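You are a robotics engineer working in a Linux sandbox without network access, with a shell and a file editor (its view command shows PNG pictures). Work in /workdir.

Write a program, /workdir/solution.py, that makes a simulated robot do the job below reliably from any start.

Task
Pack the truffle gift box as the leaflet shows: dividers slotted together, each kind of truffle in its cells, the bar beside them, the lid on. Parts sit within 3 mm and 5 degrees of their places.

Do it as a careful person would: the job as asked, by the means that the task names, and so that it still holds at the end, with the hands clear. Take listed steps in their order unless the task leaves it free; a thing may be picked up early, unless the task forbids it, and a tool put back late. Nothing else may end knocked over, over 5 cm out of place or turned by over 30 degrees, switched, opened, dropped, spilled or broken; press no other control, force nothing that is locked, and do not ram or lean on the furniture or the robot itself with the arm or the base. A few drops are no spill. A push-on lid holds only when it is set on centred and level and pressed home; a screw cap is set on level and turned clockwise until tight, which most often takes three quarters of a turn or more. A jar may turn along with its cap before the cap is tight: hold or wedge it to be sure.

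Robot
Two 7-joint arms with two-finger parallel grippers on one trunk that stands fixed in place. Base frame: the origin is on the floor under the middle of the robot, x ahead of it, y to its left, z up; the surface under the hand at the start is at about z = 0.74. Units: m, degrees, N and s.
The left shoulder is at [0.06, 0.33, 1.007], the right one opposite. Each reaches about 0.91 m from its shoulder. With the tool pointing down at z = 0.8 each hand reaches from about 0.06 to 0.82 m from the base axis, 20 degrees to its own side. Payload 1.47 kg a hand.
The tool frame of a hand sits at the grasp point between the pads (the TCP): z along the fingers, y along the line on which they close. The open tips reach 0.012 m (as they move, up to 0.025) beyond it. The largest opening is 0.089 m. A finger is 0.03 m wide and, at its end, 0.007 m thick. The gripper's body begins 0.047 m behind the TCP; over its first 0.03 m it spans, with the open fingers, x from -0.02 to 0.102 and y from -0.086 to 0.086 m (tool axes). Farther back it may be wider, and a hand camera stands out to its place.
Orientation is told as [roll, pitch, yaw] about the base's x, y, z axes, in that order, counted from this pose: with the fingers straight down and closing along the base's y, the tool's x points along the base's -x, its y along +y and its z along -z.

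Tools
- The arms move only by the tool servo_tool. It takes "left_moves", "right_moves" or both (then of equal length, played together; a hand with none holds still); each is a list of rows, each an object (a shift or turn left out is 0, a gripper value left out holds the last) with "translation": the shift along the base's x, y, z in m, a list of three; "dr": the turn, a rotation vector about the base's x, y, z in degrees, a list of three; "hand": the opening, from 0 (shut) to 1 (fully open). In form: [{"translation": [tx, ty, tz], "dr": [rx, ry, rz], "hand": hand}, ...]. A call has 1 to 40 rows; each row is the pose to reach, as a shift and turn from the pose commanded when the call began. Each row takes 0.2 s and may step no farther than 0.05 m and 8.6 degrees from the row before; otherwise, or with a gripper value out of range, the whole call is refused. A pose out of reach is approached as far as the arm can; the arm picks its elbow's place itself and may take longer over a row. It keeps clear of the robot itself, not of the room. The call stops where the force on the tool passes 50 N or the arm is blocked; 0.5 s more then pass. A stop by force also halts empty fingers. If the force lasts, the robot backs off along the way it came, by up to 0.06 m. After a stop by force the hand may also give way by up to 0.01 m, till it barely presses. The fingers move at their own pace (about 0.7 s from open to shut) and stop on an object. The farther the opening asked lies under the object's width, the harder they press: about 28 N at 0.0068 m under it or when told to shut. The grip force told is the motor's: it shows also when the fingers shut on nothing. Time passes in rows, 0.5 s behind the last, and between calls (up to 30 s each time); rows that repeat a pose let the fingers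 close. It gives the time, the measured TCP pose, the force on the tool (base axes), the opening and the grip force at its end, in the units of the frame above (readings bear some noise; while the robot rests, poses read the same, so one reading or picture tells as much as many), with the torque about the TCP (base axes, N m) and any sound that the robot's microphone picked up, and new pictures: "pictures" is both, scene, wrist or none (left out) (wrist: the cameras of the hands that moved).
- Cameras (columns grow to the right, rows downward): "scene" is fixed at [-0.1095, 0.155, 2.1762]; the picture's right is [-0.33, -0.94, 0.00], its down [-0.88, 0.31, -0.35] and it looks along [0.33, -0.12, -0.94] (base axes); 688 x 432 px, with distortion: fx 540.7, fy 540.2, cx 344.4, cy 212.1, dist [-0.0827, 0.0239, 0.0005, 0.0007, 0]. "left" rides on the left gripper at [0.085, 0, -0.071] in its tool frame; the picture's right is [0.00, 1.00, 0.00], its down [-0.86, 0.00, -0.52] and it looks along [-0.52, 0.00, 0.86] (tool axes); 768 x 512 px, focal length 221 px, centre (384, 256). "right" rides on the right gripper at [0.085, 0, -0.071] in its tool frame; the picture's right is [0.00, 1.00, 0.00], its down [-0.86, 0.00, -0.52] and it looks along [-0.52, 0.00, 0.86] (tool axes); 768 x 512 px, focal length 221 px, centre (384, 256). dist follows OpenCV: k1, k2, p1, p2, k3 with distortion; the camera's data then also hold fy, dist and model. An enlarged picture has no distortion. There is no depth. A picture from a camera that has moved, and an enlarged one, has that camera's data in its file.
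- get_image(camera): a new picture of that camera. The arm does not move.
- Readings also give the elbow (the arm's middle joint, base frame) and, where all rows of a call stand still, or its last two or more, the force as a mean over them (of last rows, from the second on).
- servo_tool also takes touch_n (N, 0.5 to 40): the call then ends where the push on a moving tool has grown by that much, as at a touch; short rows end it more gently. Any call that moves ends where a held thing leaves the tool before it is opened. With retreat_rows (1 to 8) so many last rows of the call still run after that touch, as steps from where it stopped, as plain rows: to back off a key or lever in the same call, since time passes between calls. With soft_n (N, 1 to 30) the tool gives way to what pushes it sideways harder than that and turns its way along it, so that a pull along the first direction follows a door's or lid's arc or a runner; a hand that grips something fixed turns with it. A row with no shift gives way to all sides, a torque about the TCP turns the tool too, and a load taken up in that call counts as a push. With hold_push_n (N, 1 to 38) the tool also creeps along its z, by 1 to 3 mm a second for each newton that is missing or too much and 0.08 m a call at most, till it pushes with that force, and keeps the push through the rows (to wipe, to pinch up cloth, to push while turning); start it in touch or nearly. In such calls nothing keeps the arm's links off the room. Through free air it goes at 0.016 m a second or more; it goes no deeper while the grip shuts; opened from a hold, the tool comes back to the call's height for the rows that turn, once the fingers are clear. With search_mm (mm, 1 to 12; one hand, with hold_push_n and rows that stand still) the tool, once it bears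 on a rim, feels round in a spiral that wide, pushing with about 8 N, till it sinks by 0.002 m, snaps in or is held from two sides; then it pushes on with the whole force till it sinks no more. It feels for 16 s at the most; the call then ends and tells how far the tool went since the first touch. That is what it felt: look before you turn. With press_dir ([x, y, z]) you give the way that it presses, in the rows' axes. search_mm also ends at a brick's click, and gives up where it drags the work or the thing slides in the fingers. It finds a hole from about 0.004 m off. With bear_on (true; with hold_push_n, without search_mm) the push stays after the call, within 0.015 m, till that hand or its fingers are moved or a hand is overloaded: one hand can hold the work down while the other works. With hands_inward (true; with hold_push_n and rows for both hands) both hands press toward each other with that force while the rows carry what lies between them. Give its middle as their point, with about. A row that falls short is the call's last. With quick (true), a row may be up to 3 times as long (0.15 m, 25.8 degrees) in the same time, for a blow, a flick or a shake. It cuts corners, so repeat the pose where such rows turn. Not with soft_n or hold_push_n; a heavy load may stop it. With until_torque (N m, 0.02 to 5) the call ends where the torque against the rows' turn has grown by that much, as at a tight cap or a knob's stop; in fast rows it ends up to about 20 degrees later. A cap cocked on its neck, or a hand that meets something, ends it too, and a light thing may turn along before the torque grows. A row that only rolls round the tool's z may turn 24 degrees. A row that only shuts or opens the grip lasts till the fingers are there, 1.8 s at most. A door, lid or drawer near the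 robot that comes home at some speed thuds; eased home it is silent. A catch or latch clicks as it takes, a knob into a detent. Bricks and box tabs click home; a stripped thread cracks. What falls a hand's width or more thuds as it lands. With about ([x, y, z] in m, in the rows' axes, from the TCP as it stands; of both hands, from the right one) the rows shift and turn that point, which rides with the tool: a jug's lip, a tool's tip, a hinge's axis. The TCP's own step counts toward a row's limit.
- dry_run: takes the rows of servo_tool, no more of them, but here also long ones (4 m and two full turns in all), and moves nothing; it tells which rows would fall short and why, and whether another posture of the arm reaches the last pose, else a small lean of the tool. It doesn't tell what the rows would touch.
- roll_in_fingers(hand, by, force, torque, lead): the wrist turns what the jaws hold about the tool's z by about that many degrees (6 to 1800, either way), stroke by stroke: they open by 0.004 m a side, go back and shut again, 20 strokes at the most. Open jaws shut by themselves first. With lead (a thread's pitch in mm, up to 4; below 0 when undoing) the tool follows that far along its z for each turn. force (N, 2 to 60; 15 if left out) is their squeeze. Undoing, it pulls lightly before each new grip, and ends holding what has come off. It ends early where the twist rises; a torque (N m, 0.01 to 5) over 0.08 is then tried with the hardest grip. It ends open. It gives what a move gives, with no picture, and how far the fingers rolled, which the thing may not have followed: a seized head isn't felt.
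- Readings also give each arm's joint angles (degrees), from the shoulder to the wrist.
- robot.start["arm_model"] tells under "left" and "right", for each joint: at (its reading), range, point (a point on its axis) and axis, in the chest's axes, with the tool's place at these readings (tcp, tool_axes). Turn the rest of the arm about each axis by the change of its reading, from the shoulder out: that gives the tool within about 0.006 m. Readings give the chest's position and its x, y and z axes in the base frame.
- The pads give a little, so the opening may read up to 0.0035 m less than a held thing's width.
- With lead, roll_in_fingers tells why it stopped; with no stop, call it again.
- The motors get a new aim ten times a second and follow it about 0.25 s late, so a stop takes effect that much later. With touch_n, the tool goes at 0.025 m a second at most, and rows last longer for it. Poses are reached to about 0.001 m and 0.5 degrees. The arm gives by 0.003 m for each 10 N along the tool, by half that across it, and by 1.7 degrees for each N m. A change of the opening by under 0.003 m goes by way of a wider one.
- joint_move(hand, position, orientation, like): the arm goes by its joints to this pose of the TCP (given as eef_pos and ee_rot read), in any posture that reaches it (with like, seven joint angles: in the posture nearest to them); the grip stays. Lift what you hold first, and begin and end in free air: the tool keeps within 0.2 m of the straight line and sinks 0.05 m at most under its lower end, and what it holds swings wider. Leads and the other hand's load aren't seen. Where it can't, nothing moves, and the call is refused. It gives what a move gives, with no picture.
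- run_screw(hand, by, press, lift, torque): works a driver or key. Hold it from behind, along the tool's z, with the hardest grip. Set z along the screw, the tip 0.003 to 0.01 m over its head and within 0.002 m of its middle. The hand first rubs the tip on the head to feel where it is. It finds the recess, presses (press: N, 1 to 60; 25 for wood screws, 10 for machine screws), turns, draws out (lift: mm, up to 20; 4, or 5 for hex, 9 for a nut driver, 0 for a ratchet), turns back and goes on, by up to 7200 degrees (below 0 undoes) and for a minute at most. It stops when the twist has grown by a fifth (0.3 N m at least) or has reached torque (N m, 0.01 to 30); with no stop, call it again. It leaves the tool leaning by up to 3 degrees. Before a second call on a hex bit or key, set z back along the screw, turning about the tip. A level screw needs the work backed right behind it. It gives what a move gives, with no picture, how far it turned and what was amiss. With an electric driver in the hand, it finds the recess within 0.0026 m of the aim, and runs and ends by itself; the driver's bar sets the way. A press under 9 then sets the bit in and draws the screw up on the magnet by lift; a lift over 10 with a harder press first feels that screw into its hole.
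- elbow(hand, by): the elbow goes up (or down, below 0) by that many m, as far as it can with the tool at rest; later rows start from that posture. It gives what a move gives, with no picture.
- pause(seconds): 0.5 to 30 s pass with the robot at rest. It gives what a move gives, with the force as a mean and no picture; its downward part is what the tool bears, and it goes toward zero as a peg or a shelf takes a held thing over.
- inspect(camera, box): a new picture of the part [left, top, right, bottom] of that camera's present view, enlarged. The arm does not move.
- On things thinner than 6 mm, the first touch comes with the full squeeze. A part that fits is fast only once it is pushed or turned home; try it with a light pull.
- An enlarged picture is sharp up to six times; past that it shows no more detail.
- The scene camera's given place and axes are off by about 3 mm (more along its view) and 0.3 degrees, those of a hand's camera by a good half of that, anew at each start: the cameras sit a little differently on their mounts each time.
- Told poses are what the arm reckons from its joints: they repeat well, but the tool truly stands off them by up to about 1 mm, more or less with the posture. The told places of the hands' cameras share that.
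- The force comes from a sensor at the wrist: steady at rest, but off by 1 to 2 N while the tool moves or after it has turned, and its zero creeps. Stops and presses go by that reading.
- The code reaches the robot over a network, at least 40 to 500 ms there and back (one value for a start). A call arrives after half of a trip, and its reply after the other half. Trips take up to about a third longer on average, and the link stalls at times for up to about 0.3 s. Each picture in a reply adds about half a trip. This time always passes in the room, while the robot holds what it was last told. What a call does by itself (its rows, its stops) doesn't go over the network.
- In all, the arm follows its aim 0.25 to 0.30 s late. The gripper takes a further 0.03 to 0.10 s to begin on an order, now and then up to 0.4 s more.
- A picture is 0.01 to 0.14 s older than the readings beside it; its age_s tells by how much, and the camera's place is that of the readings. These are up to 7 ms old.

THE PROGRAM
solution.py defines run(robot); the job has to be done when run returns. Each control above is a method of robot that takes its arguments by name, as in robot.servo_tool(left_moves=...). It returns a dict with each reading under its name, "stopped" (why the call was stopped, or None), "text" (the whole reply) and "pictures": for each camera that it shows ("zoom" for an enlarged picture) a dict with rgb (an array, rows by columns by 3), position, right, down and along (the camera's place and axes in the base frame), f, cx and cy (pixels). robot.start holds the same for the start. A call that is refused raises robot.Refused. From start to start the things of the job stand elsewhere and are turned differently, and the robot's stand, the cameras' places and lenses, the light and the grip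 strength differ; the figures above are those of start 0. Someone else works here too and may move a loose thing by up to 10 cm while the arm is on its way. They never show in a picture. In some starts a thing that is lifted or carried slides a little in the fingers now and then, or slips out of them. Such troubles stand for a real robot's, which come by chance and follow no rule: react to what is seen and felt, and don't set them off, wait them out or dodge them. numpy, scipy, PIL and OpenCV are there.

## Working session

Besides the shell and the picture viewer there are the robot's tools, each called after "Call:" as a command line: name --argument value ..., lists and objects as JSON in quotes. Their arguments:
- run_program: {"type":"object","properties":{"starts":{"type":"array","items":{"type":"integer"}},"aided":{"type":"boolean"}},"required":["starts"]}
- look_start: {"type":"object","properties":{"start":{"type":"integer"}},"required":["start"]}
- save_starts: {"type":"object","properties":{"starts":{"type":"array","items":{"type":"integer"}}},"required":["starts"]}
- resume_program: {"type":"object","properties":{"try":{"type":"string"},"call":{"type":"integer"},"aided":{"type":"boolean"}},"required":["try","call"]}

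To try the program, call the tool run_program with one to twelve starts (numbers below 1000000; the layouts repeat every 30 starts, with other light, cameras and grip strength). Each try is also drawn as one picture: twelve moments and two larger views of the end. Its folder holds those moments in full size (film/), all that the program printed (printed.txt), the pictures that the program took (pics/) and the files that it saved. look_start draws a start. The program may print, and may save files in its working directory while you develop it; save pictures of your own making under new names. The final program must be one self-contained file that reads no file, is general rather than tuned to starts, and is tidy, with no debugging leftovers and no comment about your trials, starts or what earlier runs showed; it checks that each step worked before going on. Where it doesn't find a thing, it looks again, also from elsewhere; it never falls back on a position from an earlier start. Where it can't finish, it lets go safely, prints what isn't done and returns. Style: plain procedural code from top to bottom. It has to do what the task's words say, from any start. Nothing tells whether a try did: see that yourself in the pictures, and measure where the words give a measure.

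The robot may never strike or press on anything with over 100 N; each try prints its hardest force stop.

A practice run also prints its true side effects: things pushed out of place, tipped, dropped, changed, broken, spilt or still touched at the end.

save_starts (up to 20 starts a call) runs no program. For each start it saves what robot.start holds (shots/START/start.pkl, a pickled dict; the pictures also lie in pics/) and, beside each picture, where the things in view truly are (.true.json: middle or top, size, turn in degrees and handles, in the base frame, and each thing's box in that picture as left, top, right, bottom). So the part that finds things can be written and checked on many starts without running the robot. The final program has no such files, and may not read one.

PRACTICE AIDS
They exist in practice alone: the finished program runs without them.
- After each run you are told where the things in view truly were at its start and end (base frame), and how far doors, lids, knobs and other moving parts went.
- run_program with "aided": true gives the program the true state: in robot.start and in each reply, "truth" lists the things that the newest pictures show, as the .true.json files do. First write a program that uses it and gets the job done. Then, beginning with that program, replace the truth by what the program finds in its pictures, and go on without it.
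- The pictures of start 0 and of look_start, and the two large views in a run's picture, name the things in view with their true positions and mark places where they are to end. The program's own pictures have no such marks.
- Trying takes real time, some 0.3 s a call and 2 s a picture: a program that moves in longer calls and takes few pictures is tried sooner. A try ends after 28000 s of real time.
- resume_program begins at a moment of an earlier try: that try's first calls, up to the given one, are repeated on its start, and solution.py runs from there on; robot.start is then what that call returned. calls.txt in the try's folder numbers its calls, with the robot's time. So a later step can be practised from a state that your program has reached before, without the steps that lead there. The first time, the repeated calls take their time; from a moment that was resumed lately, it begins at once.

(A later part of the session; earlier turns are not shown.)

```bash
cd /workdir && cat parts/30_vision.py parts/32_edges.py parts/34_truffles.py parts/40_looking.py
```

```text
# ---------------------------------------------------------------- pictures

def make_view(hand, picture, hands):
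    told = pose(np.column_stack([picture['right'], picture['down'], picture['along']]), picture['position'])
    return SimpleNamespace(hand=hand, rgb=np.asarray(picture['rgb'], np.float32), f=picture['f'], hands=hands,
                           centre=np.array([picture['cx'], picture['cy']]) - 0.5,
                           camera=told @ state.mount[hand], shares=None)


def project(view, points):
    seen = apply(inv(view.camera), points)
    return seen[..., :2] / np.maximum(seen[..., 2:], 1e-3) * view.f + view.centre


def rays(view, pixels):
    flat = (pixels - view.centre) / view.f
    return np.concatenate([flat, np.ones_like(flat[..., :1])], -1) @ view.camera[:3, :3].T


def sample(image, pixels):
    """The image's values at these pixels, zero outside it."""
    flat = np.clip(pixels, -9, 9999).astype(np.float32).reshape(-1, 2)
    padded = np.resize(flat, (len(flat) // 1000 + 1, 1000, 2))
    values = cv2.remap(image, padded, None, cv2.INTER_LINEAR).reshape(-1, *image.shape[2:])
    return values[:len(flat)].reshape(*pixels.shape[:-1], *image.shape[2:])


def cast(things, origin, directions):
    """For each ray, the depth and the colour of the first cuboid that it meets."""
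    depth = np.full(len(directions), np.inf)
    colour = np.full(len(directions), NEUTRAL)
    for item in things:
        start = apply(inv(item.frame), origin)
        along = (directions @ item.frame[:3, :3]).T
        rate = 1 / np.where(abs(along) < 1e-9, 1e-9, along)
        for b in item.blocks:
            low, high = (b[0:6:2] - start)[:, None] * rate, (b[1:6:2] - start)[:, None] * rate
            near, far = np.minimum(low, high).max(0), np.maximum(low, high).min(0)
            first = (near > 0.01) & (near < far) & (near < depth)
            depth[first], colour[first] = near[first], b[6]
    return depth, colour


def covered(view, things, colours=range(PURPLE, HIDDEN + 1), within=np.inf):
    """A mask, a little too large, of the pixels in which these things should show one of these colours."""
    height, width = view.rgb.shape[:2]
    pixels = np.dstack(np.meshgrid(np.arange(2, width, 4), np.arange(2, height, 4))).astype(float)
    depth, colour = cast(things, view.camera[:3, 3], rays(view, pixels.reshape(-1, 2)))
    mask = (np.isin(colour, colours) & (depth < within)).reshape(pixels.shape[:2]).astype(np.float32)
    return cv2.resize(cv2.dilate(mask, np.ones((3, 3))), (width, height))


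def open_pixels(view, covers=()):
    return 1 - covered(view, view.hands + list(covers))


def tints(rgb):
    level = np.log(np.maximum(rgb, 0) + 8)
    return np.stack([level[..., 0] - level[..., 1], level[..., 2] - level[..., 1], level.mean(-1)], -1)


def white_of(views):
    """The tint of the bright, unclipped pixels: table, leaflet and wall."""
    rgb = np.vstack([view.rgb[::4, ::4].reshape(-1, 3) for view in views])
    every = tints(rgb)
    unclipped = every[rgb.max(1) < 250]
    bright = unclipped[unclipped[:, 2] > np.percentile(unclipped[:, 2], 60)]
    return np.float32([*np.median(bright[:, :2], 0), np.percentile(every[:, 2], 80)])


def shares(view):
    """For each colour, a picture of how likely each pixel is to show it; wood counts as gold."""
    if view.shares is None:
        found = tints(cv2.GaussianBlur(view.rgb, (0, 0), 0.8)) - state.white[view.hand]
        unshaded = found + SHADE * np.clip(found[..., 2:], -0.8, 0)
        likely = np.array([np.exp(-0.5 * ((((unshaded if i in (NEUTRAL, COCONUT) else found) - c[:3]) / c[3:]) ** 2).sum(-1))
                           for i, c in enumerate(COLOURS[:WOOD])])
        view.shares = likely / (likely.sum(0) + 0.003)
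    return view.shares


# ---------------------------------------------------------------- rough search on a plan of the table

PLAN_STEP = 0.003
PLAN = np.dstack(np.meshgrid(np.arange(0.15, 1.0, PLAN_STEP), np.arange(-0.65, 0.85, PLAN_STEP), indexing='ij'))


def marks(weight, height, blocks):
    """Areas of a thing that show one colour (or do not, with a weight below zero) at a height in mm."""
    return SimpleNamespace(weight=weight, height=height / 1000, blocks=blocks, colour=blocks[0][6])


def leaflet_marks(weight, up, across, half_width, colour):
    lean = np.radians(LEAFLET_LEAN)
    behind = up * np.sin(lean)
    return marks(weight, up * np.cos(lean),
                 [block((behind - 7, behind + 7), (y - half_width, y + half_width), 0, colour) for y in across])


LEAFLET_MARKS = ([leaflet_marks(-1, up, (-153, -51, 51, 153), 28, NEUTRAL) for up in (129, 216)]
                 + [leaflet_marks(1, up, (-205, -102, 0, 102, 205), 5, NEUTRAL) for up in (129, 216)]
                 + [leaflet_marks(1, 46, (-175, -79), 3, PURPLE), leaflet_marks(0.5, 216, (153,), 25, PURPLE),
                    leaflet_marks(1, 46, (-192, -50, 90), 8, NEUTRAL)])
BOX_MARKS = [marks(-1, 10, [block(110, 68, 0, NEUTRAL)]), marks(1, 10, [block((94, 111), 58, 0, ORANGE)]),
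             marks(1, 22, ring((113, 71), (117, 75), 0, GOLD)),
             marks(1, 10, ring((128, 86), (140, 98), 0, NEUTRAL))]
LID_MARKS = [marks(2, 36, ring((107, 67), (120, 78), 0, PURPLE)), marks(-1, 30, [block(90, 50, 0, PURPLE)]),
             marks(1, 39, [block(5, 75, 0, GOLD)]), marks(-1, 20, ring((132, 90), (145, 103), 0, PURPLE))]
BAR_MARKS = [marks(1, 22, [block(58, 8, 0, ORANGE)]), marks(-1, 15, ring((65, 16), (80, 30), 0, ORANGE))]


def rack_marks(indices):
    ends = [[b[0], b[1], b[2] - 0.002, b[3] + 0.002, 0, 0, GOLD] for b in racked(indices)]
    outside = [[s * 0.064, s * b[1], *b[2:]] for b in ends for s in (-1, 1)]
    return [marks(1, 10, [block(58, 92, 0, GOLD)]), marks(1, 15, outside or [block(58, 92, 0, GOLD)]),
            marks(-1, 10, [block(60, (100 * s, 115 * s), 0, GOLD) for s in (-1, 1)]
                  + [block((80 * s, 100 * s), (-90, 20), 0, GOLD) for s in (-1, 1)])]


def plan_of(views, masks, images, height):
    """The mean of the views' images over the plan's grid at one height; zero where none sees it."""
    points = np.dstack([PLAN, np.full(PLAN.shape[:2], TABLE + height)])
    total, count = 0, 1e-3
    for view, mask, image in zip(views, masks, images):
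        both = sample(np.dstack([image * mask, mask]), project(view, points))
        total, count = total + both[..., 0], count + both[..., 1]
    return total / count


def search(views, pattern, yaws, covers=()):
    """The level pose on the table where the marks agree best with the views, and a score up to 1."""
    masks = [open_pixels(view, covers) for view in views]
    plans = [plan_of(views, masks, [2 * shares(view)[m.colour] - 1 for view in views], m.height) for m in pattern]
    reach = int(max(np.hypot(*np.abs(b[:4]).reshape(2, 2).max(1)) for m in pattern for b in m.blocks) / PLAN_STEP) + 1
    offsets = np.dstack(np.mgrid[-reach:reach + 1, -reach:reach + 1]) * PLAN_STEP
    best = (-np.inf, None)
    for yaw in yaws:
        x, y = np.moveaxis(offsets @ turn('z', yaw)[:2, :2], -1, 0)
        total = 0
        for m, plan in zip(pattern, plans):
            kernel = sum((x >= min(b[:2])) & (x <= max(b[:2])) & (y >= b[2]) & (y <= b[3]) for b in m.blocks)
            total = total + m.weight * cv2.filter2D(plan, -1, kernel / kernel.sum(), borderType=cv2.BORDER_CONSTANT)
        score = total.max() / sum(abs(m.weight) for m in pattern)
        if score > best[0]:
            best = (score, shift(*PLAN[np.unravel_index(total.argmax(), total.shape)], TABLE) @ turn('z', yaw))
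    return best


# ---------------------------------------------------------------- exact poses from edges

# How far a pose may be off: three shifts in mm and three turns in degrees.
SPREAD = np.array([0.001] * 3 + [np.radians(1)] * 3)
ON_TABLE = SPREAD * [10, 10, 1, 0.25, 0.25, 5]
WOBBLE = SPREAD * [0.4, 0.4, 0.4, 0.05, 0.05, 0.05]
ROUGH_MOUNT = SPREAD * [2.5, 2.5, 2.5, 0.3, 0.3, 0.3]


def edge_points(blocks):
    """Points along the edges of the cuboids, and the way each edge runs."""
    points, ways = [], []
    for b, axis in itertools.product(blocks, range(3)):
        ranges = [b[0:2], b[2:4], b[4:6]]
        low, high = ranges[axis]
        if b[6] != HIDDEN and high - low > 0.0025:
            count = max(3, int((high - low) / 0.003))
            ranges[axis] = low + (high - low) * (np.arange(count) + 1) / (count + 1)
            points += itertools.product(*ranges)
            ways += [np.eye(3)[axis]] * 4 * count
    return np.array(points), np.array(ways)


def visible_edges(view, item, others, reach):
    """The edge points that should show between two colours, with a step across and along each in pixels."""
    points, ways = edge_points(item.blocks)
    pixels = project(view, apply(item.frame, points))
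    along = unit(project(view, apply(item.frame, points + 1e-4 * ways)) - pixels)
    depth = apply(inv(view.camera) @ item.frame, points)[:, 2]
    inside = (depth > 0.03) & (pixels > 8).all(1) & (pixels < np.subtract(view.rgb.shape[1::-1], 8)).all(1)
    points, pixels, along, depth = points[inside], pixels[inside], along[inside], depth[inside]
    across = along @ [[0, 1], [-1, 0]] * np.maximum(1, reach / 8 * view.f / depth)[:, None]
    probes = pixels[:, None] + np.array([-2.7, -0.1, 0.1, 2.7])[:, None] * across[:, None]
    hit, colour = cast([item] + others + view.hands, view.camera[:3, 3], rays(view, probes.reshape(-1, 2)))
    hit, colour = hit.reshape(-1, 4), colour.reshape(-1, 4)
    contrast = COLOURS[colour[:, 2] % HIDDEN, :2] - COLOURS[colour[:, 1] % HIDDEN, :2]
    shows = ((abs(hit[:, 1:3].min(1) - depth) < 0.002) & (colour != HIDDEN).all(1) & (norm(contrast, axis=1) > 0.15)
             & (colour[:, 0] == colour[:, 1]) & (colour[:, 2] == colour[:, 3]))
    return points[shows], pixels[shows], across[shows], along[shows], depth[shows], contrast[shows]


def find_edges(view, item, others, reach):
    """Edge points of the thing, the planes through the camera in which they are seen, and how many were due."""
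    points, pixels, across, along, depth, contrast = visible_edges(view, item, others, reach)
    if not len(points):
        return points, points, 0
    steps = np.arange(-22, 23) / 2
    line = pixels[:, None] + steps[:, None] * across[:, None]
    profile = np.mean([sample(view.rgb, line + k * along[:, None]) for k in range(-2, 3)], 0)
    window = [profile[:, 6 + k:len(steps) - 6 + k] for k in range(-6, 7)]
    before, after = np.mean(window[:3], 0), np.mean(window[-3:], 0)
    mismatch = norm((tints(after) - tints(before))[..., :2] - contrast[:, None], axis=2) / norm(contrast, axis=1)[:, None]
    change = unit(after - before)
    strength = ((window[8] - window[4]) * change).sum(2) * np.clip(1.5 * (0.85 - mismatch), 0, 1)
    metres = steps[6:-6] * (norm(across, axis=1) * depth / view.f)[:, None]
    best = np.arange(len(points)), (strength * np.exp(-0.5 * (metres / reach) ** 2)).argmax(1)
    rise = np.array([((w - before) * change).sum(2)[best] for w in window[2:11]])
    fine = 2 - 0.5 * (rise[1:] + rise[:-1]).sum(0) / 2 / (norm(after - before, axis=2)[best] + 1e-6)
    good = (strength[best] > 3) & (abs(fine) < 1)
    seen = pixels + (steps[6:-6][best[1]] + fine)[:, None] * across
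    planes = unit(np.cross(rays(view, seen), rays(view, seen + along))) @ view.camera[:3, :3]
    return points[good], planes[good], len(points)


def fit(views, item, spread=ON_TABLE, reach=0.008, mount_spread=0 * SPREAD):
    """Moves the thing, and a little the cameras, until its edges lie on those in the pictures.

    The first camera stays as told, so the pose is exact for the arm as it stood then.
    Returns the share of the edges that agree.
    """
    if spread is ON_TABLE:
        item.frame = shift(*item.frame[:2, 3], TABLE) @ turn('z', heading(item.frame[:3, 0]))
    others = [other for other in state.things if other is not item]
    spreads = np.concatenate([spread, mount_spread, 0 * WOBBLE] + [WOBBLE] * (len(views) - 1)) + 1e-8
    if mount_spread.any():
        spreads[12:18] = WOBBLE
    total = np.zeros(len(spreads))
    while True:
        edges = [find_edges(view, item, others, reach) for view in views]
        for _ in range(5):
            normal, pull, agreeing = np.diag(spreads ** -2.0), total / spreads ** 2, 0
            for i, (view, (points, planes, _)) in enumerate(zip(views, edges)):
                relative = inv(view.camera) @ item.frame
                seen, facing = apply(relative, points), planes @ relative[:3, :3]
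                error = (seen * planes).sum(1)
                slope = np.zeros((len(points), len(spreads)))
                slope[:, :6] = np.hstack([facing, np.cross(points, facing)])
                slope[:, 6:12] = slope[:, 12 + 6 * i:18 + 6 * i] = -np.hstack([planes, np.cross(seen, planes)])
                noise = np.hypot(0.0002, 0.7 * seen[:, 2] / view.f)
                weight = 1 / (1 + (error / np.maximum(reach / 3, 0.6 * noise)) ** 2) / noise ** 2 / (1 + len(points) / 60)
                normal, pull = normal + slope.T @ (weight[:, None] * slope), pull + slope.T @ (weight * error)
                agreeing += (abs(error) < 0.0003 + noise).sum()
            step = -np.linalg.solve(normal, pull)
            total += step
            item.frame = item.frame @ twist(step[:6])
            for i, view in enumerate(views):
                view.camera = view.camera @ twist(step[6:12] + step[12 + 6 * i:18 + 6 * i])
        reach /= 2
        if reach < 0.0004:
            state.mount[views[0].hand] = state.mount[views[0].hand] @ twist(total[6:12])
            return agreeing / max(20, sum(due for _, _, due in edges))


# ---------------------------------------------------------------- truffles in pictures

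def truffle_skin():
    """Points on a truffle, their normals scaled by the area they stand for, and whether they are paper."""
    count = 320
    angle = np.arange(count) * np.pi * (3 - 5 ** 0.5)
    level = (np.arange(count) + 0.5) / count
    outward = np.column_stack([np.cos(angle), np.sin(angle), 0 * angle])
    height = CUP_RIM[1] + level * (BALL - CUP_RIM[1])
    ball = outward * np.sqrt(BALL ** 2 - height ** 2)[:, None] + height[:, None] * UP
    radius, height = (np.array(CUP_FOOT) + level[:, None] * np.subtract(CUP_RIM, CUP_FOOT)).T
    side = outward * radius[:, None] + height[:, None] * UP
    foot = outward * CUP_FOOT[0] * np.sqrt(level)[:, None] + CUP_FOOT[1] * UP
    rim = outward * (BALL + level * (CUP_RIM[0] - BALL))[:, None] + CUP_RIM[1] * UP
    points = np.vstack([ball, side[::2], foot[::5], rim[::8]])
    normals = np.vstack([ball / BALL * 6.1, unit(outward - 0.27 * UP)[::2] * 8.2,
                         [-8.3 * UP] * len(foot[::5]), [3.0 * UP] * len(rim[::8])])
    return points, normals, np.arange(len(points)) >= count


SKIN, SKIN_NORMALS, PAPER = truffle_skin()


def truffle_spots(views, covers):
    """Places on the white table or in the box that look like a truffle, as (score, place, kind)."""
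    masks = [open_pixels(view, covers) for view in views]
    plans = {c: plan_of(views, masks, [shares(view)[c] for view in views], 0.022) for c in (CUP, *KINDS)}
    white = plan_of(views, masks, [tints(view.rgb)[..., 2] > state.white[view.hand][2] - 0.35 for view in views], 0)
    in_box = (abs((PLAN - state.box.frame[:2, 3]) @ state.box.frame[:2, :2]) < [0.12, 0.078]).all(2)
    plans[CUP][in_box] *= 0.6
    white[in_box] = 1
    radius = np.hypot(*np.mgrid[-16:17, -16:17]) * PLAN_STEP

    def mean_over(plan, inner, outer):
        kernel = (radius >= inner) & (radius < outer)
        return cv2.filter2D(plan, -1, kernel / kernel.sum(), borderType=cv2.BORDER_CONSTANT)

    standout = {c: mean_over(plan, 0, 0.015) - mean_over(plan, 0.022, 0.03) for c, plan in plans.items()}
    score = sum(standout.values()) * np.minimum(1, mean_over(white, 0.025, 0.048) / 0.55) ** 2 * on_table(PLAN)
    spots = []
    while score.max() > 0.25 and len(spots) < 30:
        cell = np.unravel_index(score.argmax(), score.shape)
        spots.append((score[cell], np.append(PLAN[cell], TABLE + 0.02), max(KINDS, key=lambda k: standout[k][cell])))
        score[norm(PLAN - PLAN[cell], axis=2) < 0.03] = 0
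    return spots


def skin_in_view(view, frames, distance):
    """For each pose, where the skin's points lie in the picture and what share of the outline each covers."""
    turns = frames[:, :3, :3].transpose(0, 2, 1)
    points = SKIN @ turns + frames[:, None, :3, 3]
    area = (unit(view.camera[:3, 3] - points) * (SKIN_NORMALS @ turns)).sum(2)
    nearness = distance / norm(frames[:, :3, 3] - view.camera[:3, 3], axis=1)
    return project(view, points), np.maximum(0, area) * nearness[:, None] ** 2 / 900


def fit_truffle(views, guess, spread):
    """A score up to 1, and the pose and kind of truffle that best explain the colours near the guess.

    The spread tells how far it may be off: across and in height in metres, and in tilt in radians.
    """
    votes, distances = [], [norm(guess - view.camera[:3, 3]) for view in views]
    for view, distance in zip(views, distances):
        white_in_box = shares(view)[NEUTRAL] * covered(view, [state.box])
        ball, paper = shares(view)[COCOA:].sum(0) + white_in_box, shares(view)[CUP]
        large = [item for item in state.things if item.name != 'truffle']
        in_front = covered(view, large, within=apply(inv(view.camera), guess)[2] - BALL)
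        in_sight = open_pixels(view, named('leaflet')) * (1 - in_front)
        vote = np.dstack([2 * ball + paper - 1, 2 * paper + ball - 1]) * in_sight[..., None]
        votes.append(cv2.GaussianBlur(np.float32(vote), (0, 0), max(1, 0.0005 * view.f / distance)))
    chance = np.random.default_rng(0)
    expected, spread = np.append(guess, UP), np.repeat(spread, [2, 1, 3])
    mean, scatter = expected, np.diag(spread ** 2)
    for count in [900] + [150] * 15:
        trials = chance.multivariate_normal(mean, scatter, count)
        trials[:, 3:] = unit(trials[:, 3:])
        frames = np.tile(np.eye(4), (count, 1, 1))
        frames[:, :3, :3], frames[:, :3, 3] = Rotation.from_rotvec(lean_to(trials[:, 3:])).as_matrix(), trials[:, :3]
        scores = -0.002 * (((trials - expected) / spread) ** 2).sum(1)
        for view, vote, distance in zip(views, votes, distances):
            pixels, area = skin_in_view(view, frames, distance)
            found = sample(vote, pixels)
            scores = scores + (area * np.where(PAPER, found[..., 1], found[..., 0])).sum(1) / len(views)
        elite = trials[np.argsort(-scores)[:25]]
        mean, scatter = elite.mean(0), 0.2 * scatter + np.cov(elite.T)
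    frame = twist(np.append(mean[:3], lean_to(unit(mean[3:]))))
    seen = [(view, *skin_in_view(view, frame[None], 1)) for view in views]
    weights = {kind: sum((sample(shares(view)[kind], pixels) * area * ~PAPER).sum() for view, pixels, area in seen)
               for kind in KINDS}
    return scores.max(), frame, max(weights, key=weights.get)


# ---------------------------------------------------------------- looking

CUBE = corners_of([block(1000, 1000, 1000, HIDDEN)])
WIDE_SIDES = ([-0.08, 0.08, 0.33], [-0.08, -0.08, 0.33])
NEAR_SIDES = ([-0.07, -0.05, 0.24], [-0.03, 0.06, 0.22])
PARKING = {'left': tool_at((0.38, 0.47, 1.12), 270), 'right': tool_at((0.38, -0.42, 1.12), 270)}
SURVEY = {'left': [tool_at((0.55, 0.45, 1.15), 270), tool_at((0.52, 0.22, 1.15), 270)],
          'right': [tool_at((0.4, -0.2, 1.15), 340), tool_at((0.6, -0.22, 1.15), 340),
                    tool_at((0.52, 0.02, 1.15), 0)]}


def take_view(hand, window):
    picture = state.robot.inspect(camera=hand, box=[int(edge) for edge in window])['pictures']['zoom']
    return make_view(hand, picture, [gripper(h) for h in HANDS])


def snap(hand, points):
    """A picture enlarged to these points."""
    lens = state.lens[hand]
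    size = np.array(lens.rgb.shape[1::-1])
    pixels = np.clip(project(lens, apply(inv(tool(hand)), points)), 0, size)
    low, high = pixels.min(0) - 6, pixels.max(0) + 6
    half = np.array([3, 2]) * int(np.clip(((high - low) / [6, 4]).max() + 1, 22, size[0] // 6))
    middle = np.clip((low + high) // 2, half, size - half)
    return take_view(hand, [*(middle - half), *(middle + half)])


def extent_of(item, margin=0.0):
    corners = corners_of(item.blocks)
    return apply(item.frame, np.where(CUBE < 0, corners.min(0) - margin, corners.max(0) + margin))


def share_in_sight(hand, frame, points, things):
    """The share of the points that this hand's camera would see, clear of its fingers, from a tool pose."""
    eye = (frame @ state.lens[hand].camera)[:3, 3]
    x, y, z = ((points - eye) @ frame[:3, :3]).T
    depth, _ = cast(things, eye, points - eye)
    return np.mean((x < 0.28 * z) & (x > -0.68 * z) & (abs(y) < 1.1 * z) & (depth > 0.9))


def look_from(hand, points, offset, opening=None, avoid=(), yaws=None):
    """Brings the camera to about this offset from the points, and takes a picture of them."""
    middle, things, outline = points.mean(0), obstacles(hand), laden_outline(hand, opening)
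    tall = [item for item in things if item.name in ('leaflet', 'hand')]
    mount = state.lens[hand].camera[:3, 3]
    homeward = unit((SHOULDER[hand] + [0.25, 0, 0] - middle) * [1, 1, 0]) + 0.5 * UP
    options = []
    if yaws is None:
        yaws = yaw_and_lean(state.aim[hand])[0] + np.arange(0, 360, 15)
    for back, pitch, yaw in itertools.product((0, 0.04, 0.08, 0.14, 0.2), (0, 15, 30, -15), yaws):
        frame = tool_at(middle + offset + back * homeward, yaw, -pitch) @ shift(*-mount)
        if within_reach(hand, frame):
            cost = effort(hand, state.aim[hand], frame) + 2 * abs(pitch) + 1500 * back
            options.append((cost + 2500 * (1 - share_in_sight(hand, frame, points, tall)), frame))
    tried = 0
    for _, frame in sorted(options, key=lambda option: option[0]):
        if tried < 6 and clearance(frame, outline, things + list(avoid), TABLE + 0.045) > 0.02:
            tried += 1
            if travel(hand, frame, opening):
                return snap(hand, points)
    raise Stuck(f'the {hand} hand finds no place to look from')


def park(hand):
    if difference(state.aim[hand], PARKING[hand])[0] > 0.01 and not travel(hand, PARKING[hand]):
        raise Stuck(f'the {hand} hand finds no way back')


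def call_hand(place, preferred):
    """The preferred hand if it reaches this place pointing down, else the nearer one; the other is parked."""
    distances = {hand: norm((place - SHOULDER[hand])[:2]) for hand in HANDS}
    hand = preferred if distances[preferred] < 0.7 else min(distances, key=distances.get)
    park(OTHER[hand])
    return hand


def survey(aside=0.0):
    """Pictures of the whole table from both hands."""
    views = []
    for hand in HANDS:
        park(OTHER[hand])
        for frame in SURVEY[hand]:
            if travel(hand, shift(aside, aside) @ frame):
                views.append(take_view(hand, [192, 20, 576, 276]))
    return views


def look_again(item, hand):
    """Seeks a thing that is not where it was: first near there, then on the whole table."""
    around = item.frame[:3, 3] + CUBE * [0.15, 0.15, 0]
    covers = named('leaflet') + [held for held in state.held.values() if held]
    for aside in (None, 0, -0.06):
        views = [look_from(hand, around, side) for side in WIDE_SIDES] if aside is None else survey(aside)
        score, frame = search(views, item.marks, range(0, 360, 4), covers)
        if score > 0.6:
            item.frame = frame
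            if fit(views, item) > 0.4:
                park(OTHER[hand])
                return
    raise Stuck(f'the {item.name} is nowhere to be seen')


def locate(item, hand):
    """Measures a thing on the table from two sides."""
    for _ in range(3):
        before = item.frame
        views = [look_from(hand, extent_of(item, 0.01), side) for side in NEAR_SIDES]
        if fit(views, item) > 0.6:
            return
        item.frame = before
        look_again(item, hand)
    raise Stuck(f'the {item.name} cannot be measured')
```

```bash
cd /workdir && cat parts/50_job.py parts/52_dividers.py parts/54_truffles.py parts/60_run.py
```

```text
# ---------------------------------------------------------------- getting ready

# The wrist's angle, and the camera's place from the box.
CALIBRATION_VIEWS = ((300, [-0.03, -0.05, 0.27]), (210, [-0.02, 0.05, 0.3]), (120, [-0.06, -0.03, 0.24]),
                     (45, [0.02, 0.0, 0.3]), (90, [-0.06, 0.06, 0.21]))


def begin(robot):
    state.robot, state.reply, state.things = robot, robot.start, []
    state.aim = {hand: tool(hand) for hand in HANDS}
    state.held, state.watching = dict.fromkeys(HANDS), None
    state.packed, state.flat_spots, state.false_spots = [], [], []
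    state.mount = {hand: np.eye(4) for hand in HANDS}
    state.lens = {hand: make_view(hand, robot.start['pictures'][hand], []) for hand in HANDS}
    for hand in HANDS:
        state.lens[hand].camera = inv(tool(hand)) @ state.lens[hand].camera


def find_things(views):
    """Makes a model of the table from these pictures; True if every large thing shows well in them."""
    state.white = {hand: white_of([view for view in views if view.hand == hand]) for hand in HANDS}
    worst, foot = search(views, LEAFLET_MARKS, [0])
    things = [thing('leaflet', foot @ turn('y', LEAFLET_LEAN), LEAFLET),
              thing('wall', foot @ shift(WALL_BEHIND_LEAFLET - 0.01), WALL)]
    for name, blocks, pattern in (('box', BOX, BOX_MARKS), ('rack', RACK + racked(range(6)), rack_marks(range(6))),
                                  ('lid', LID, LID_MARKS), ('bar', BAR, BAR_MARKS)):
        score, frame = search(views, pattern, range(0, 360, 4), things)
        things.append(thing(name, frame, blocks, marks=pattern))
        setattr(state, name, things[-1])
        worst = min(worst, score)
    state.things = things if worst > 0.35 else []
    return worst > 0.35


def calibrate(hand):
    """Finds how the camera sits on this hand, from pictures of the box with the hand turned all ways."""
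    park(OTHER[hand])
    for _ in range(3):
        before, views = state.box.frame, []
        for wrist, offset in CALIBRATION_VIEWS:
            yaws = bearing(hand, before[:3, 3]) + wrist + np.array([-20, 0, 20])
            views.append(look_from(hand, extent_of(state.box, 0.01), offset, yaws=yaws))
        if fit(views, state.box, mount_spread=ROUGH_MOUNT) > 0.7:
            return
        state.box.frame, state.mount[hand] = before, np.eye(4)
        look_again(state.box, hand)
    raise Stuck(f'the {hand} camera cannot be calibrated on the box')


def measure_wall(hand):
    """Finds the dark line where the table meets the wall, to the left of the leaflet."""
    wall = named('wall')[0]
    grid = 0.001 * np.moveaxis(np.mgrid[-10:45, 230:470:4, 0:1], 0, -1)[:, :, 0]
    view = look_from(hand, apply(wall.frame, grid[::18, ::59].reshape(-1, 3)), [-0.13, 0, 0.27])
    brightness = tints(sample(view.rgb, project(view, apply(wall.frame, grid))))[..., 2]
    profile = np.percentile(brightness - brightness[-1], 75, axis=1)
    if profile.min() < -0.1:
        wall.frame = wall.frame @ shift(grid[profile.argmin(), 0, 0])


def get_ready():
    for hand in HANDS:
        move(hand, shift(z=1.15 - state.aim[hand][2, 3]) @ state.aim[hand], step=0.04, opening=0.01)
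    for hand in HANDS:
        take_posture(hand, PARKING[hand])
    for aside in (0, 0.06, -0.06):
        views = survey(aside)
        if find_things(views):
            break
    else:
        raise Stuck('the parts are not all to be seen')
    seek_truffles(views)
    calibrate('right')
    calibrate('left')
    measure_wall('left')


# ---------------------------------------------------------------- dividers

NUDGES = ((0, 0), (0, 0), (0.0008, 0), (-0.0008, 0), (0, 0.0012), (0, -0.0012), (0.0016, 0), (-0.0016, 0))


def make_divider(index):
    """A short divider fits either way round; a long one is held between two crossings, with its near end in view."""
    if index < 4:
        blocks, holds = SHORT, [(0, 0), (0, 180)]
        seats = [shift(SHORT_PLACES[index], 0, FLOOR) @ turn('z', yaw) for yaw in (90, -90)]
        notches = [(x, 0, DIVIDER_HEIGHT - z) for x in LONG_PLACES for z in (0.001, 0.003, 0.005)]
    else:
        blocks, holds = LONG, [(-0.0265, 0), (0.0195, 180)]
        seats = [shift(LONG_MIDDLE, LONG_PLACES[index - 4], FLOOR)]
        notches = [(x - LONG_MIDDLE, 0, z) for x in SHORT_PLACES for z in (0.002, 0.004, 0.006)]
    return thing('divider', state.rack.frame @ rack_slot(index), blocks,
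                 index=index, colour=GOLD, depth=0.01, holds=holds, seats=seats, signs=np.array(notches))


def pick_divider(hand, divider):
    rack, slot, rest = state.rack, rack_slot(divider.index), range(divider.index + 1, 6)
    outline = outline_of(hand, thickness_of(divider) + FINGER_ROOM)
    beside = [thing('rack', inv(slot), RACK + racked(rest))]
    grips = [(cost, slot @ grip) for cost, grip in top_grips(hand, divider) if clearance(grip, outline, beside, -1) > 0]
    rack.blocks, rack.marks = RACK + racked([divider.index, *rest]), rack_marks([divider.index, *rest])
    held = pick(hand, rack, grips, thickness_of(divider))
    rack.blocks, rack.marks, divider.frame = RACK + racked(rest), rack_marks(rest), rack.frame @ slot
    if not held:
        return None
    state.things.append(divider)
    hold_square(hand, divider)
    move(hand, backed(state.aim[hand], 0.03), step=0.006)
    return hand


def insert_divider(hand, divider):
    """Feels the divider into its guides and presses it down; True if it is seen to be home."""
    for tries, nudge in enumerate(NUDGES):
        for height in (0.06, 0.036) if tries else (0.036,):
            hover = shift(-0.016 * np.sign(divider.grip[0, 0]), 0.014, height)
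            seat = line_up(hand, divider, hover, SPREAD * [3, 0.4, 2, 0.7, 3, 0.4])
        goal = state.box.frame @ seat @ shift(*nudge) @ inv(divider.grip)
        play(hand, path(hand, state.aim[hand], raised(goal, 0.03), 0.006) + [raised(goal, 0.026)] * 2)
        if lower(hand, goal, 3) < 0.0203 and lower(hand, raised(goal, -0.004), 8) < 0.006:
            let_go(hand, thickness_of(divider) + FINGER_ROOM)
            move(hand, raised(goal, 0.04))
            return joins_box(box_views(hand, extent_of(state.box)), divider, seat, SPREAD * [0.3, 1, 2, 2, 3, 1])
        move(hand, raised(goal, 0.036), step=0.006)
    raise Stuck('a divider does not go in')


def fit_dividers(indices):
    for index in indices:
        if state.watching != 'right':
            park('right')
            locate(state.rack, 'left')
            watch_box('right')
        put_in('left', make_divider(index), pick_divider, pick_cuboid, insert_divider)


# ---------------------------------------------------------------- picking truffles

TRUFFLE_OPENING, CELL_OPENING = 0.040, 0.0355
TRUFFLE_SIDES = ([-0.08, -0.04, 0.15], [0.01, 0.08, 0.15])
ANY_TILT, UPRIGHT = 3.0, 0.01
TIPPING, LYING = 50, 75
ON_TABLE_OR_TRAY = TABLE + np.array([0.0163, 0.0224])
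CELLS = [(row, PATTERN[row].index(kind)) for kind in KINDS for row in range(3)]


def cell_frame(row, column):
    return shift(COLUMNS[column], ROWS[row], FLOOR - CUP_FOOT[1])


def cell_place(cell):
    return (state.box.frame @ cell_frame(*cell))[:3, 3]


def over_box(place):
    return (abs(apply(inv(state.box.frame), place)[:2]) < [0.123, 0.081]).all()


def make_truffle(place, kind=None, confirmed=True):
    return thing('truffle', shift(*place), TRUFFLE, kind=kind, confirmed=confirmed, doubted=False, misses=0)


def stands(truffle):
    return tilt_of(truffle.frame[:3, 2]) < TIPPING


def seek_truffles(views):
    """Adds the likeliest spots in these views until twelve truffles are accounted for."""
    known = [item.frame[:3, 3] for item in named('truffle')] + [cell_place(cell) for cell in state.packed]
    spots = truffle_spots(views, named('leaflet') + named('lid') + named('rack') + named('bar'))
    if spots:
        heap = np.median(known or [place for _, place, _ in spots[:8]], 0)
        spots = [spot for spot in spots if all(norm((spot[1] - place)[:2]) > 0.024 for place in known + state.false_spots)]
        spots.sort(key=lambda spot: -spot[0] * np.exp(-(norm(spot[1] - heap) / 0.45) ** 2))
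        state.things += [make_truffle(place, kind, confirmed=False) for _, place, kind in spots[:12 - len(known)]]


def seek_missing(truffle):
    """Forgets a truffle that is not where it was thought to be, and looks round that place."""
    forget(truffle)
    hand = call_hand(truffle.frame[:3, 3], 'right')
    around = np.append(truffle.frame[:2, 3], TABLE) + CUBE * [0.13, 0.13, 0]
    seek_truffles([look_from(hand, around, side) for side in WIDE_SIDES])


def update_truffle(truffle, views, spread):
    """Fits the truffle to the views; True if there is one."""
    score, frame, kind = fit_truffle(views, truffle.frame[:3, 3], spread)
    if score < 0.1 or not 0.011 < frame[2, 3] - TABLE < 0.075 or not on_table(frame[:3, 3]):
        return False
    truffle.frame = frame if tilt_of(frame[:3, 2]) > TIPPING else shift(*frame[:3, 3])
    truffle.kind, truffle.confirmed = kind, True
    return True


def truffle_grips(truffle):
    """Grips on the ball: by the finger tips along its axis, or else such that it can be stood up.

    The corners of the pads, pointing down, reach into a cell along its diagonal.
    """
    tip, to_truffle, grips = tip_depth(0.031), pose(truffle.frame[:3, :3].T), []
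    for yaw in heading(state.box.frame[:3, 0]) + np.arange(0, 360, 15):
        if stands(truffle):
            grips.append((0, tool_at((0, 0, tip + 0.0015), yaw)))
        for pitch, high in itertools.product(range(-45, 46, 15), (-0.002, 0.0015)):
            asides = [0.008 * np.sin(np.radians(pitch))] + [0.0125 * np.sign(pitch)] * (abs(pitch) >= 30)
            for aside in asides:
                grip = to_truffle @ tool_at((0, 0, 0), yaw, pitch) @ shift(aside, 0, -tip - high)
                cost = 800 + 8 * tilt_of(-grip[:3, 2]) + 600 * grip[2, 1] ** 2 + 30000 * high + 300 * (abs(aside) > 0.01)
                grips.append((cost, grip))
    return grips


def close_on_truffle(hand, truffle, goal):
    """Holds the truffle lightly, further down if the fingers meet it above its widest part; True if it is held."""
    opening = width(hand)
    move(hand, backed(goal, 0.018))
    for deeper, least_width in ((0, 0.03), (0.0012, 0.0295), (0.0024, 0.025)):
        if lower(hand, backed(goal, -deeper), 4) > 0.003:
            break
        set_fingers(hand, 0.028)
        if reading(hand, 'grip_force') < 8:
            set_fingers(hand, 0.024)
        if width(hand) > least_width and reading(hand, 'grip_force') > 5:
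            take_hold(hand, truffle)
            move(hand, raised(state.aim[hand], 0.025), step=0.008)
            return True
        set_fingers(hand, opening)
    move(hand, backed(goal, 0.04))
    return False


def pick_truffle(hand, truffle, views):
    """Takes a truffle that was measured in these views; False if it has moved or is not held."""
    place = truffle.frame[:3, 3]
    cell = min(CELLS, key=lambda cell: norm(cell_place(cell) - place))
    in_cell = norm(cell_place(cell) - place) < 0.012
    grip = approach(hand, truffle, truffle_grips(truffle), CELL_OPENING if in_cell else TRUFFLE_OPENING, 0.04)
    if grip is None:
        if in_cell:
            centre_in_cell(hand, truffle, cell)
        return False
    last = snap(hand, extent_of(truffle, 0.012))
    score, frame, _ = fit_truffle([last], place, [0.003, 0.0002, ANY_TILT])
    aside = norm(np.cross(frame[:3, 3] - place, unit(place - last.camera[:3, 3])))
    truffle.doubted = (score < 0.05 or aside > (0.009 if in_cell else 0.004)) and not truffle.doubted
    if truffle.doubted:
        return False
    _, frame, _ = fit_truffle([last] + views, place, [0.002, 0.002, ANY_TILT])
    truffle.frame = pose(truffle.frame[:3, :3], place if in_cell else frame[:3, 3])
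    if stands(truffle) and min(abs(frame[2, 3] - ON_TABLE_OR_TRAY)) < 0.0014 and not over_box(place):
        state.flat_spots.append(frame[:3, 3])
    return close_on_truffle(hand, truffle, truffle.frame @ grip)


def stand_up(hand, truffle):
    """Puts the held truffle down as upright as the hand can lean, where another has stood."""
    grip, options = inv(truffle.grip), []
    spots = [(0, spot) for spot in state.flat_spots] + [(600, truffle.taken_at)] * (not over_box(truffle.taken_at))
    for (cost, spot), yaw, lean in itertools.product(spots, range(0, 360, 30), range(0, 51, 10)):
        plain = tool_at((0, 0, 0), yaw)[:3, :3] @ truffle.grip[:3, :3]
        tilt = lean_to(plain[:, 2])
        if lean < tilt_of(plain[:, 2]) + 10:
            axes = Rotation.from_rotvec(-unit(tilt) * min(norm(tilt), np.radians(lean))).as_matrix() @ plain
            frame = pose(axes, spot + UP * (CUP_FOOT[1] - (SKIN @ axes[2]).min()))
            if all(norm((item.frame[:3, 3] - spot)[:2]) > 0.045 for item in named('truffle') if item is not truffle):
                left = tilt_of(axes[:, 2])
                askew = 20 * left if left < 35 else 1000 + 6 * max(0, left - LYING) + 4 * lean
                options.append((cost + askew + 1500 * norm(spot[:2] - [0.48, -0.25]), frame @ grip))
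    goal = approach(hand, thing('spot', np.eye(4), []), options, TRUFFLE_OPENING, 0.03, TABLE + 0.005)
    if goal is None:
        raise Stuck('there is no room to stand a truffle up')
    move(hand, raised(goal, 0.01), step=0.006)
    lower(hand, goal, 2.5, beyond=0.003)
    let_go(hand, TRUFFLE_OPENING)
    move(hand, backed(state.aim[hand], 0.04), step=0.008)
    truffle.frame = shift(*truffle.frame[:3, 3])


def next_truffle(kind):
    """The loose truffle to deal with: one astray in the box, the most upright of this kind, or a doubtful one."""
    loose = ([item for item in named('truffle') if over_box(item.frame[:3, 3])]
             or [item for item in named('truffle') if item.kind == kind]
             or [item for item in named('truffle') if not item.confirmed])
    return min(loose, key=lambda item: tilt_of(item.frame[:3, 2]) + 100 * item.misses) if loose else None


def fetch_truffle(kind):
    """Picks up a truffle of this kind, upright in the fingers; returns the hand that holds it."""
    asides = itertools.cycle((-0.04, 0.04, 0))
    for _ in range(24):
        truffle = next_truffle(kind)
        if truffle is None:
            state.things = [item for item in state.things if item.name != 'truffle']
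            seek_truffles(survey(next(asides)))
            state.false_spots = []
            continue
        hand = call_hand(truffle.frame[:3, 3], 'right')
        views = [look_from(hand, extent_of(truffle, 0.014), side, TRUFFLE_OPENING) for side in TRUFFLE_SIDES]
        if not update_truffle(truffle, views, [0.005, 0.004, ANY_TILT]) or truffle.misses > 3:
            state.false_spots += [truffle.frame[:3, 3]] * (not truffle.confirmed or truffle.misses > 3)
            seek_missing(truffle)
            continue
        wanted = truffle.kind == kind and (state.flat_spots or truffle is next_truffle(kind))
        if not (wanted or over_box(truffle.frame[:3, 3])):
            continue
        if not pick_truffle(hand, truffle, views):
            truffle.misses += not truffle.doubted
        elif wanted and tilt_of(-truffle.grip[:3, 2]) < 7:
            return hand
        else:
            stand_up(hand, truffle)
    raise Stuck(f'no {KINDS[kind]} truffle can be picked up')


# ---------------------------------------------------------------- filling the cells

def hover_at_cell(hand, seats, grip, opening):
    """Goes over the first of these sets of seats that the hand reaches, and measures the box; returns the goal."""
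    for _ in range(4):
        cleared = ([clear_of_box(hand, seat, grip, CELL_OPENING) for seat in choice] for choice in seats)
        seat = next((seat for seat in (seat_for(hand, choice, grip) for choice in cleared) if seat is not None), None)
        if seat is None or not travel(hand, raised(state.box.frame @ seat @ grip, 0.038), opening,
                                      then=[state.box.frame @ seat @ grip]):
            raise Stuck('there is no way to a cell')
        before = state.box.frame
        if box_views(hand, extent_of(state.box)) and difference(before, state.box.frame)[0] < 0.005:
            return state.box.frame @ seat @ grip
    raise Stuck('the box cannot be measured')


def set_in_cell(hand, cell):
    """Lowers the held truffle as far as the fingers can open there and lets it go; for a far cell the hand leans."""
    grip, foot = inv(state.held[hand].grip), shift(z=CUP_FOOT[1])
    outward = turn('z', bearing(hand, cell_place(cell)) - heading(state.box.frame[:3, 0]))
    seats = [[raised(cell_frame(*cell), 0.0005) @ foot @ outward @ turn('y', -lean) @ inv(outward) @ inv(foot)
              @ turn('z', yaw - yaw_and_lean(grip)[0]) for yaw in range(0, 360, 90)] for lean in range(0, 25, 4)]
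    goal = hover_at_cell(hand, seats, grip, None)
    move(hand, raised(goal, 0.026))
    lower(hand, goal, 4)
    let_go(hand, CELL_OPENING)
    move(hand, raised(goal, 0.03))


def centre_in_cell(hand, truffle, cell):
    """Shuts the fingers lightly over the middle of the cell, along it and across, which slides the truffle there."""
    offset = apply(inv(state.box.frame @ cell_frame(*cell)), truffle.frame[:3, 3])
    truffle.frame = pose(truffle.frame[:3, :3], cell_place(cell))
    for yaw, off in zip((90, 0), abs(offset)):
        if off > 0.0008:
            opening = min(0.045, CELL_OPENING + 2 * off)
            seats = [[cell_frame(*cell) @ turn('z', yaw + askew + flip) for flip in (0, 180)]
                     for askew in (0, 15, -15, 30, -30)]
            goal = hover_at_cell(hand, seats, tool_at((0, 0, tip_depth(CELL_OPENING)), 0), opening)
            move(hand, raised(goal, 0.018))
            if lower(hand, goal, 3) < 0.002:
                set_fingers(hand, set_fingers(hand, 0.026) + 0.0035)
            move(hand, raised(goal, 0.03))


def look_into(hand, cell):
    """Looks into a cell from above; returns the truffle in it, or None."""
    view = view_from_above(hand, apply(cell_frame(*cell), CUBE * [0.055, 0.055, 0.017]), 0.14)
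    middle = cell_place(cell)
    due = [item for item in named('truffle') if norm((item.frame[:3, 3] - middle)[:2]) < 0.024]
    found = make_truffle(middle)
    if not update_truffle(found, [view], [0.004, 0.0003, ANY_TILT]) or norm(found.frame[:3, 3] - middle) > 0.024:
        for item in due:
            seek_missing(item)
        return None
    for item in due:
        forget(item)
    state.things.append(found)
    if stands(found):
        update_truffle(found, [view], [0.002, 0.0003, UPRIGHT])
    return found


def fill_cell(cell):
    """Sees to it that the right truffle stands in the middle of this cell; True if it did so already."""
    kind, limit = PATTERN[cell[0]][cell[1]], 0.0015
    blocks = moved_blocks(cell_frame(*cell), [block(13, 13, (-17, 14), HIDDEN)])
    if cell in state.packed:
        state.packed.remove(cell)
        state.box.blocks.remove(blocks[0])
        state.things.append(make_truffle(cell_place(cell), kind))
        limit = 0.002
    for attempt in range(10):
        hand = call_hand(cell_place(cell), 'right')
        truffle = look_into(hand, cell)
        offset = norm((truffle.frame[:3, 3] - cell_place(cell))[:2]) if truffle else np.inf
        if offset > 0.01 or truffle.kind != kind or not stands(truffle):
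            try:
                set_in_cell(fetch_truffle(kind), cell)
            except Dropped as dropped:
                seek_missing(dropped.args[0])
        elif offset > limit:
            centre_in_cell(hand, truffle, cell)
            limit = min(0.0023, limit + 0.0002)
        else:
            forget(truffle)
            state.box.blocks += blocks
            state.packed.append(cell)
            return attempt == 0
    raise Stuck(f'a cell cannot be filled with its {KINDS[kind]} truffle')


def pack_truffles():
    """Fills the cells kind by kind, and goes over them until all are found right."""
    for _ in range(4):
        if all([fill_cell(cell) for cell in CELLS]):
            state.box.checked_at = state.box.frame
            return
    raise Stuck('the truffles do not stay in their cells')


def box_was_moved():
    """Whether the box has been moved since the truffles were last found right."""
    distance, angle = difference(state.box.frame, state.box.checked_at)
    return distance > 0.007 or angle > 3


# ---------------------------------------------------------------- the job

def withdraw(hand):
    """Sets down what the hand still holds, and takes the hand out of the way."""
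    try:
        if state.held[hand]:
            lower(hand, shift(z=TABLE - state.aim[hand][2, 3]) @ state.aim[hand], 3)
            let_go(hand, width(hand) + FINGER_ROOM)
            move(hand, backed(state.aim[hand], 0.04))
        travel(hand, PARKING[hand])
    except Dropped:
        withdraw(hand)


def run(robot):
    begin(robot)
    steps = [('finding the parts', get_ready, ()),
             ('the short dividers', fit_dividers, [range(4)]),
             ('the long dividers', fit_dividers, [range(4, 6)]),
             ('the truffles', pack_truffles, ()),
             ('the bar', pack_bar, ()),
             ('the lid', close_lid, ())]
    for number, (_, step, arguments) in enumerate(steps):
        try:
            step(*arguments)
        except (Stuck, robot.Refused) as trouble:
            print(f'Stopped: {trouble}. Not done:', ', '.join(name for name, _, _ in steps[number:]))
            break
    else:
        print('The box is packed and closed.')
    for hand in HANDS:
        withdraw(hand)
```

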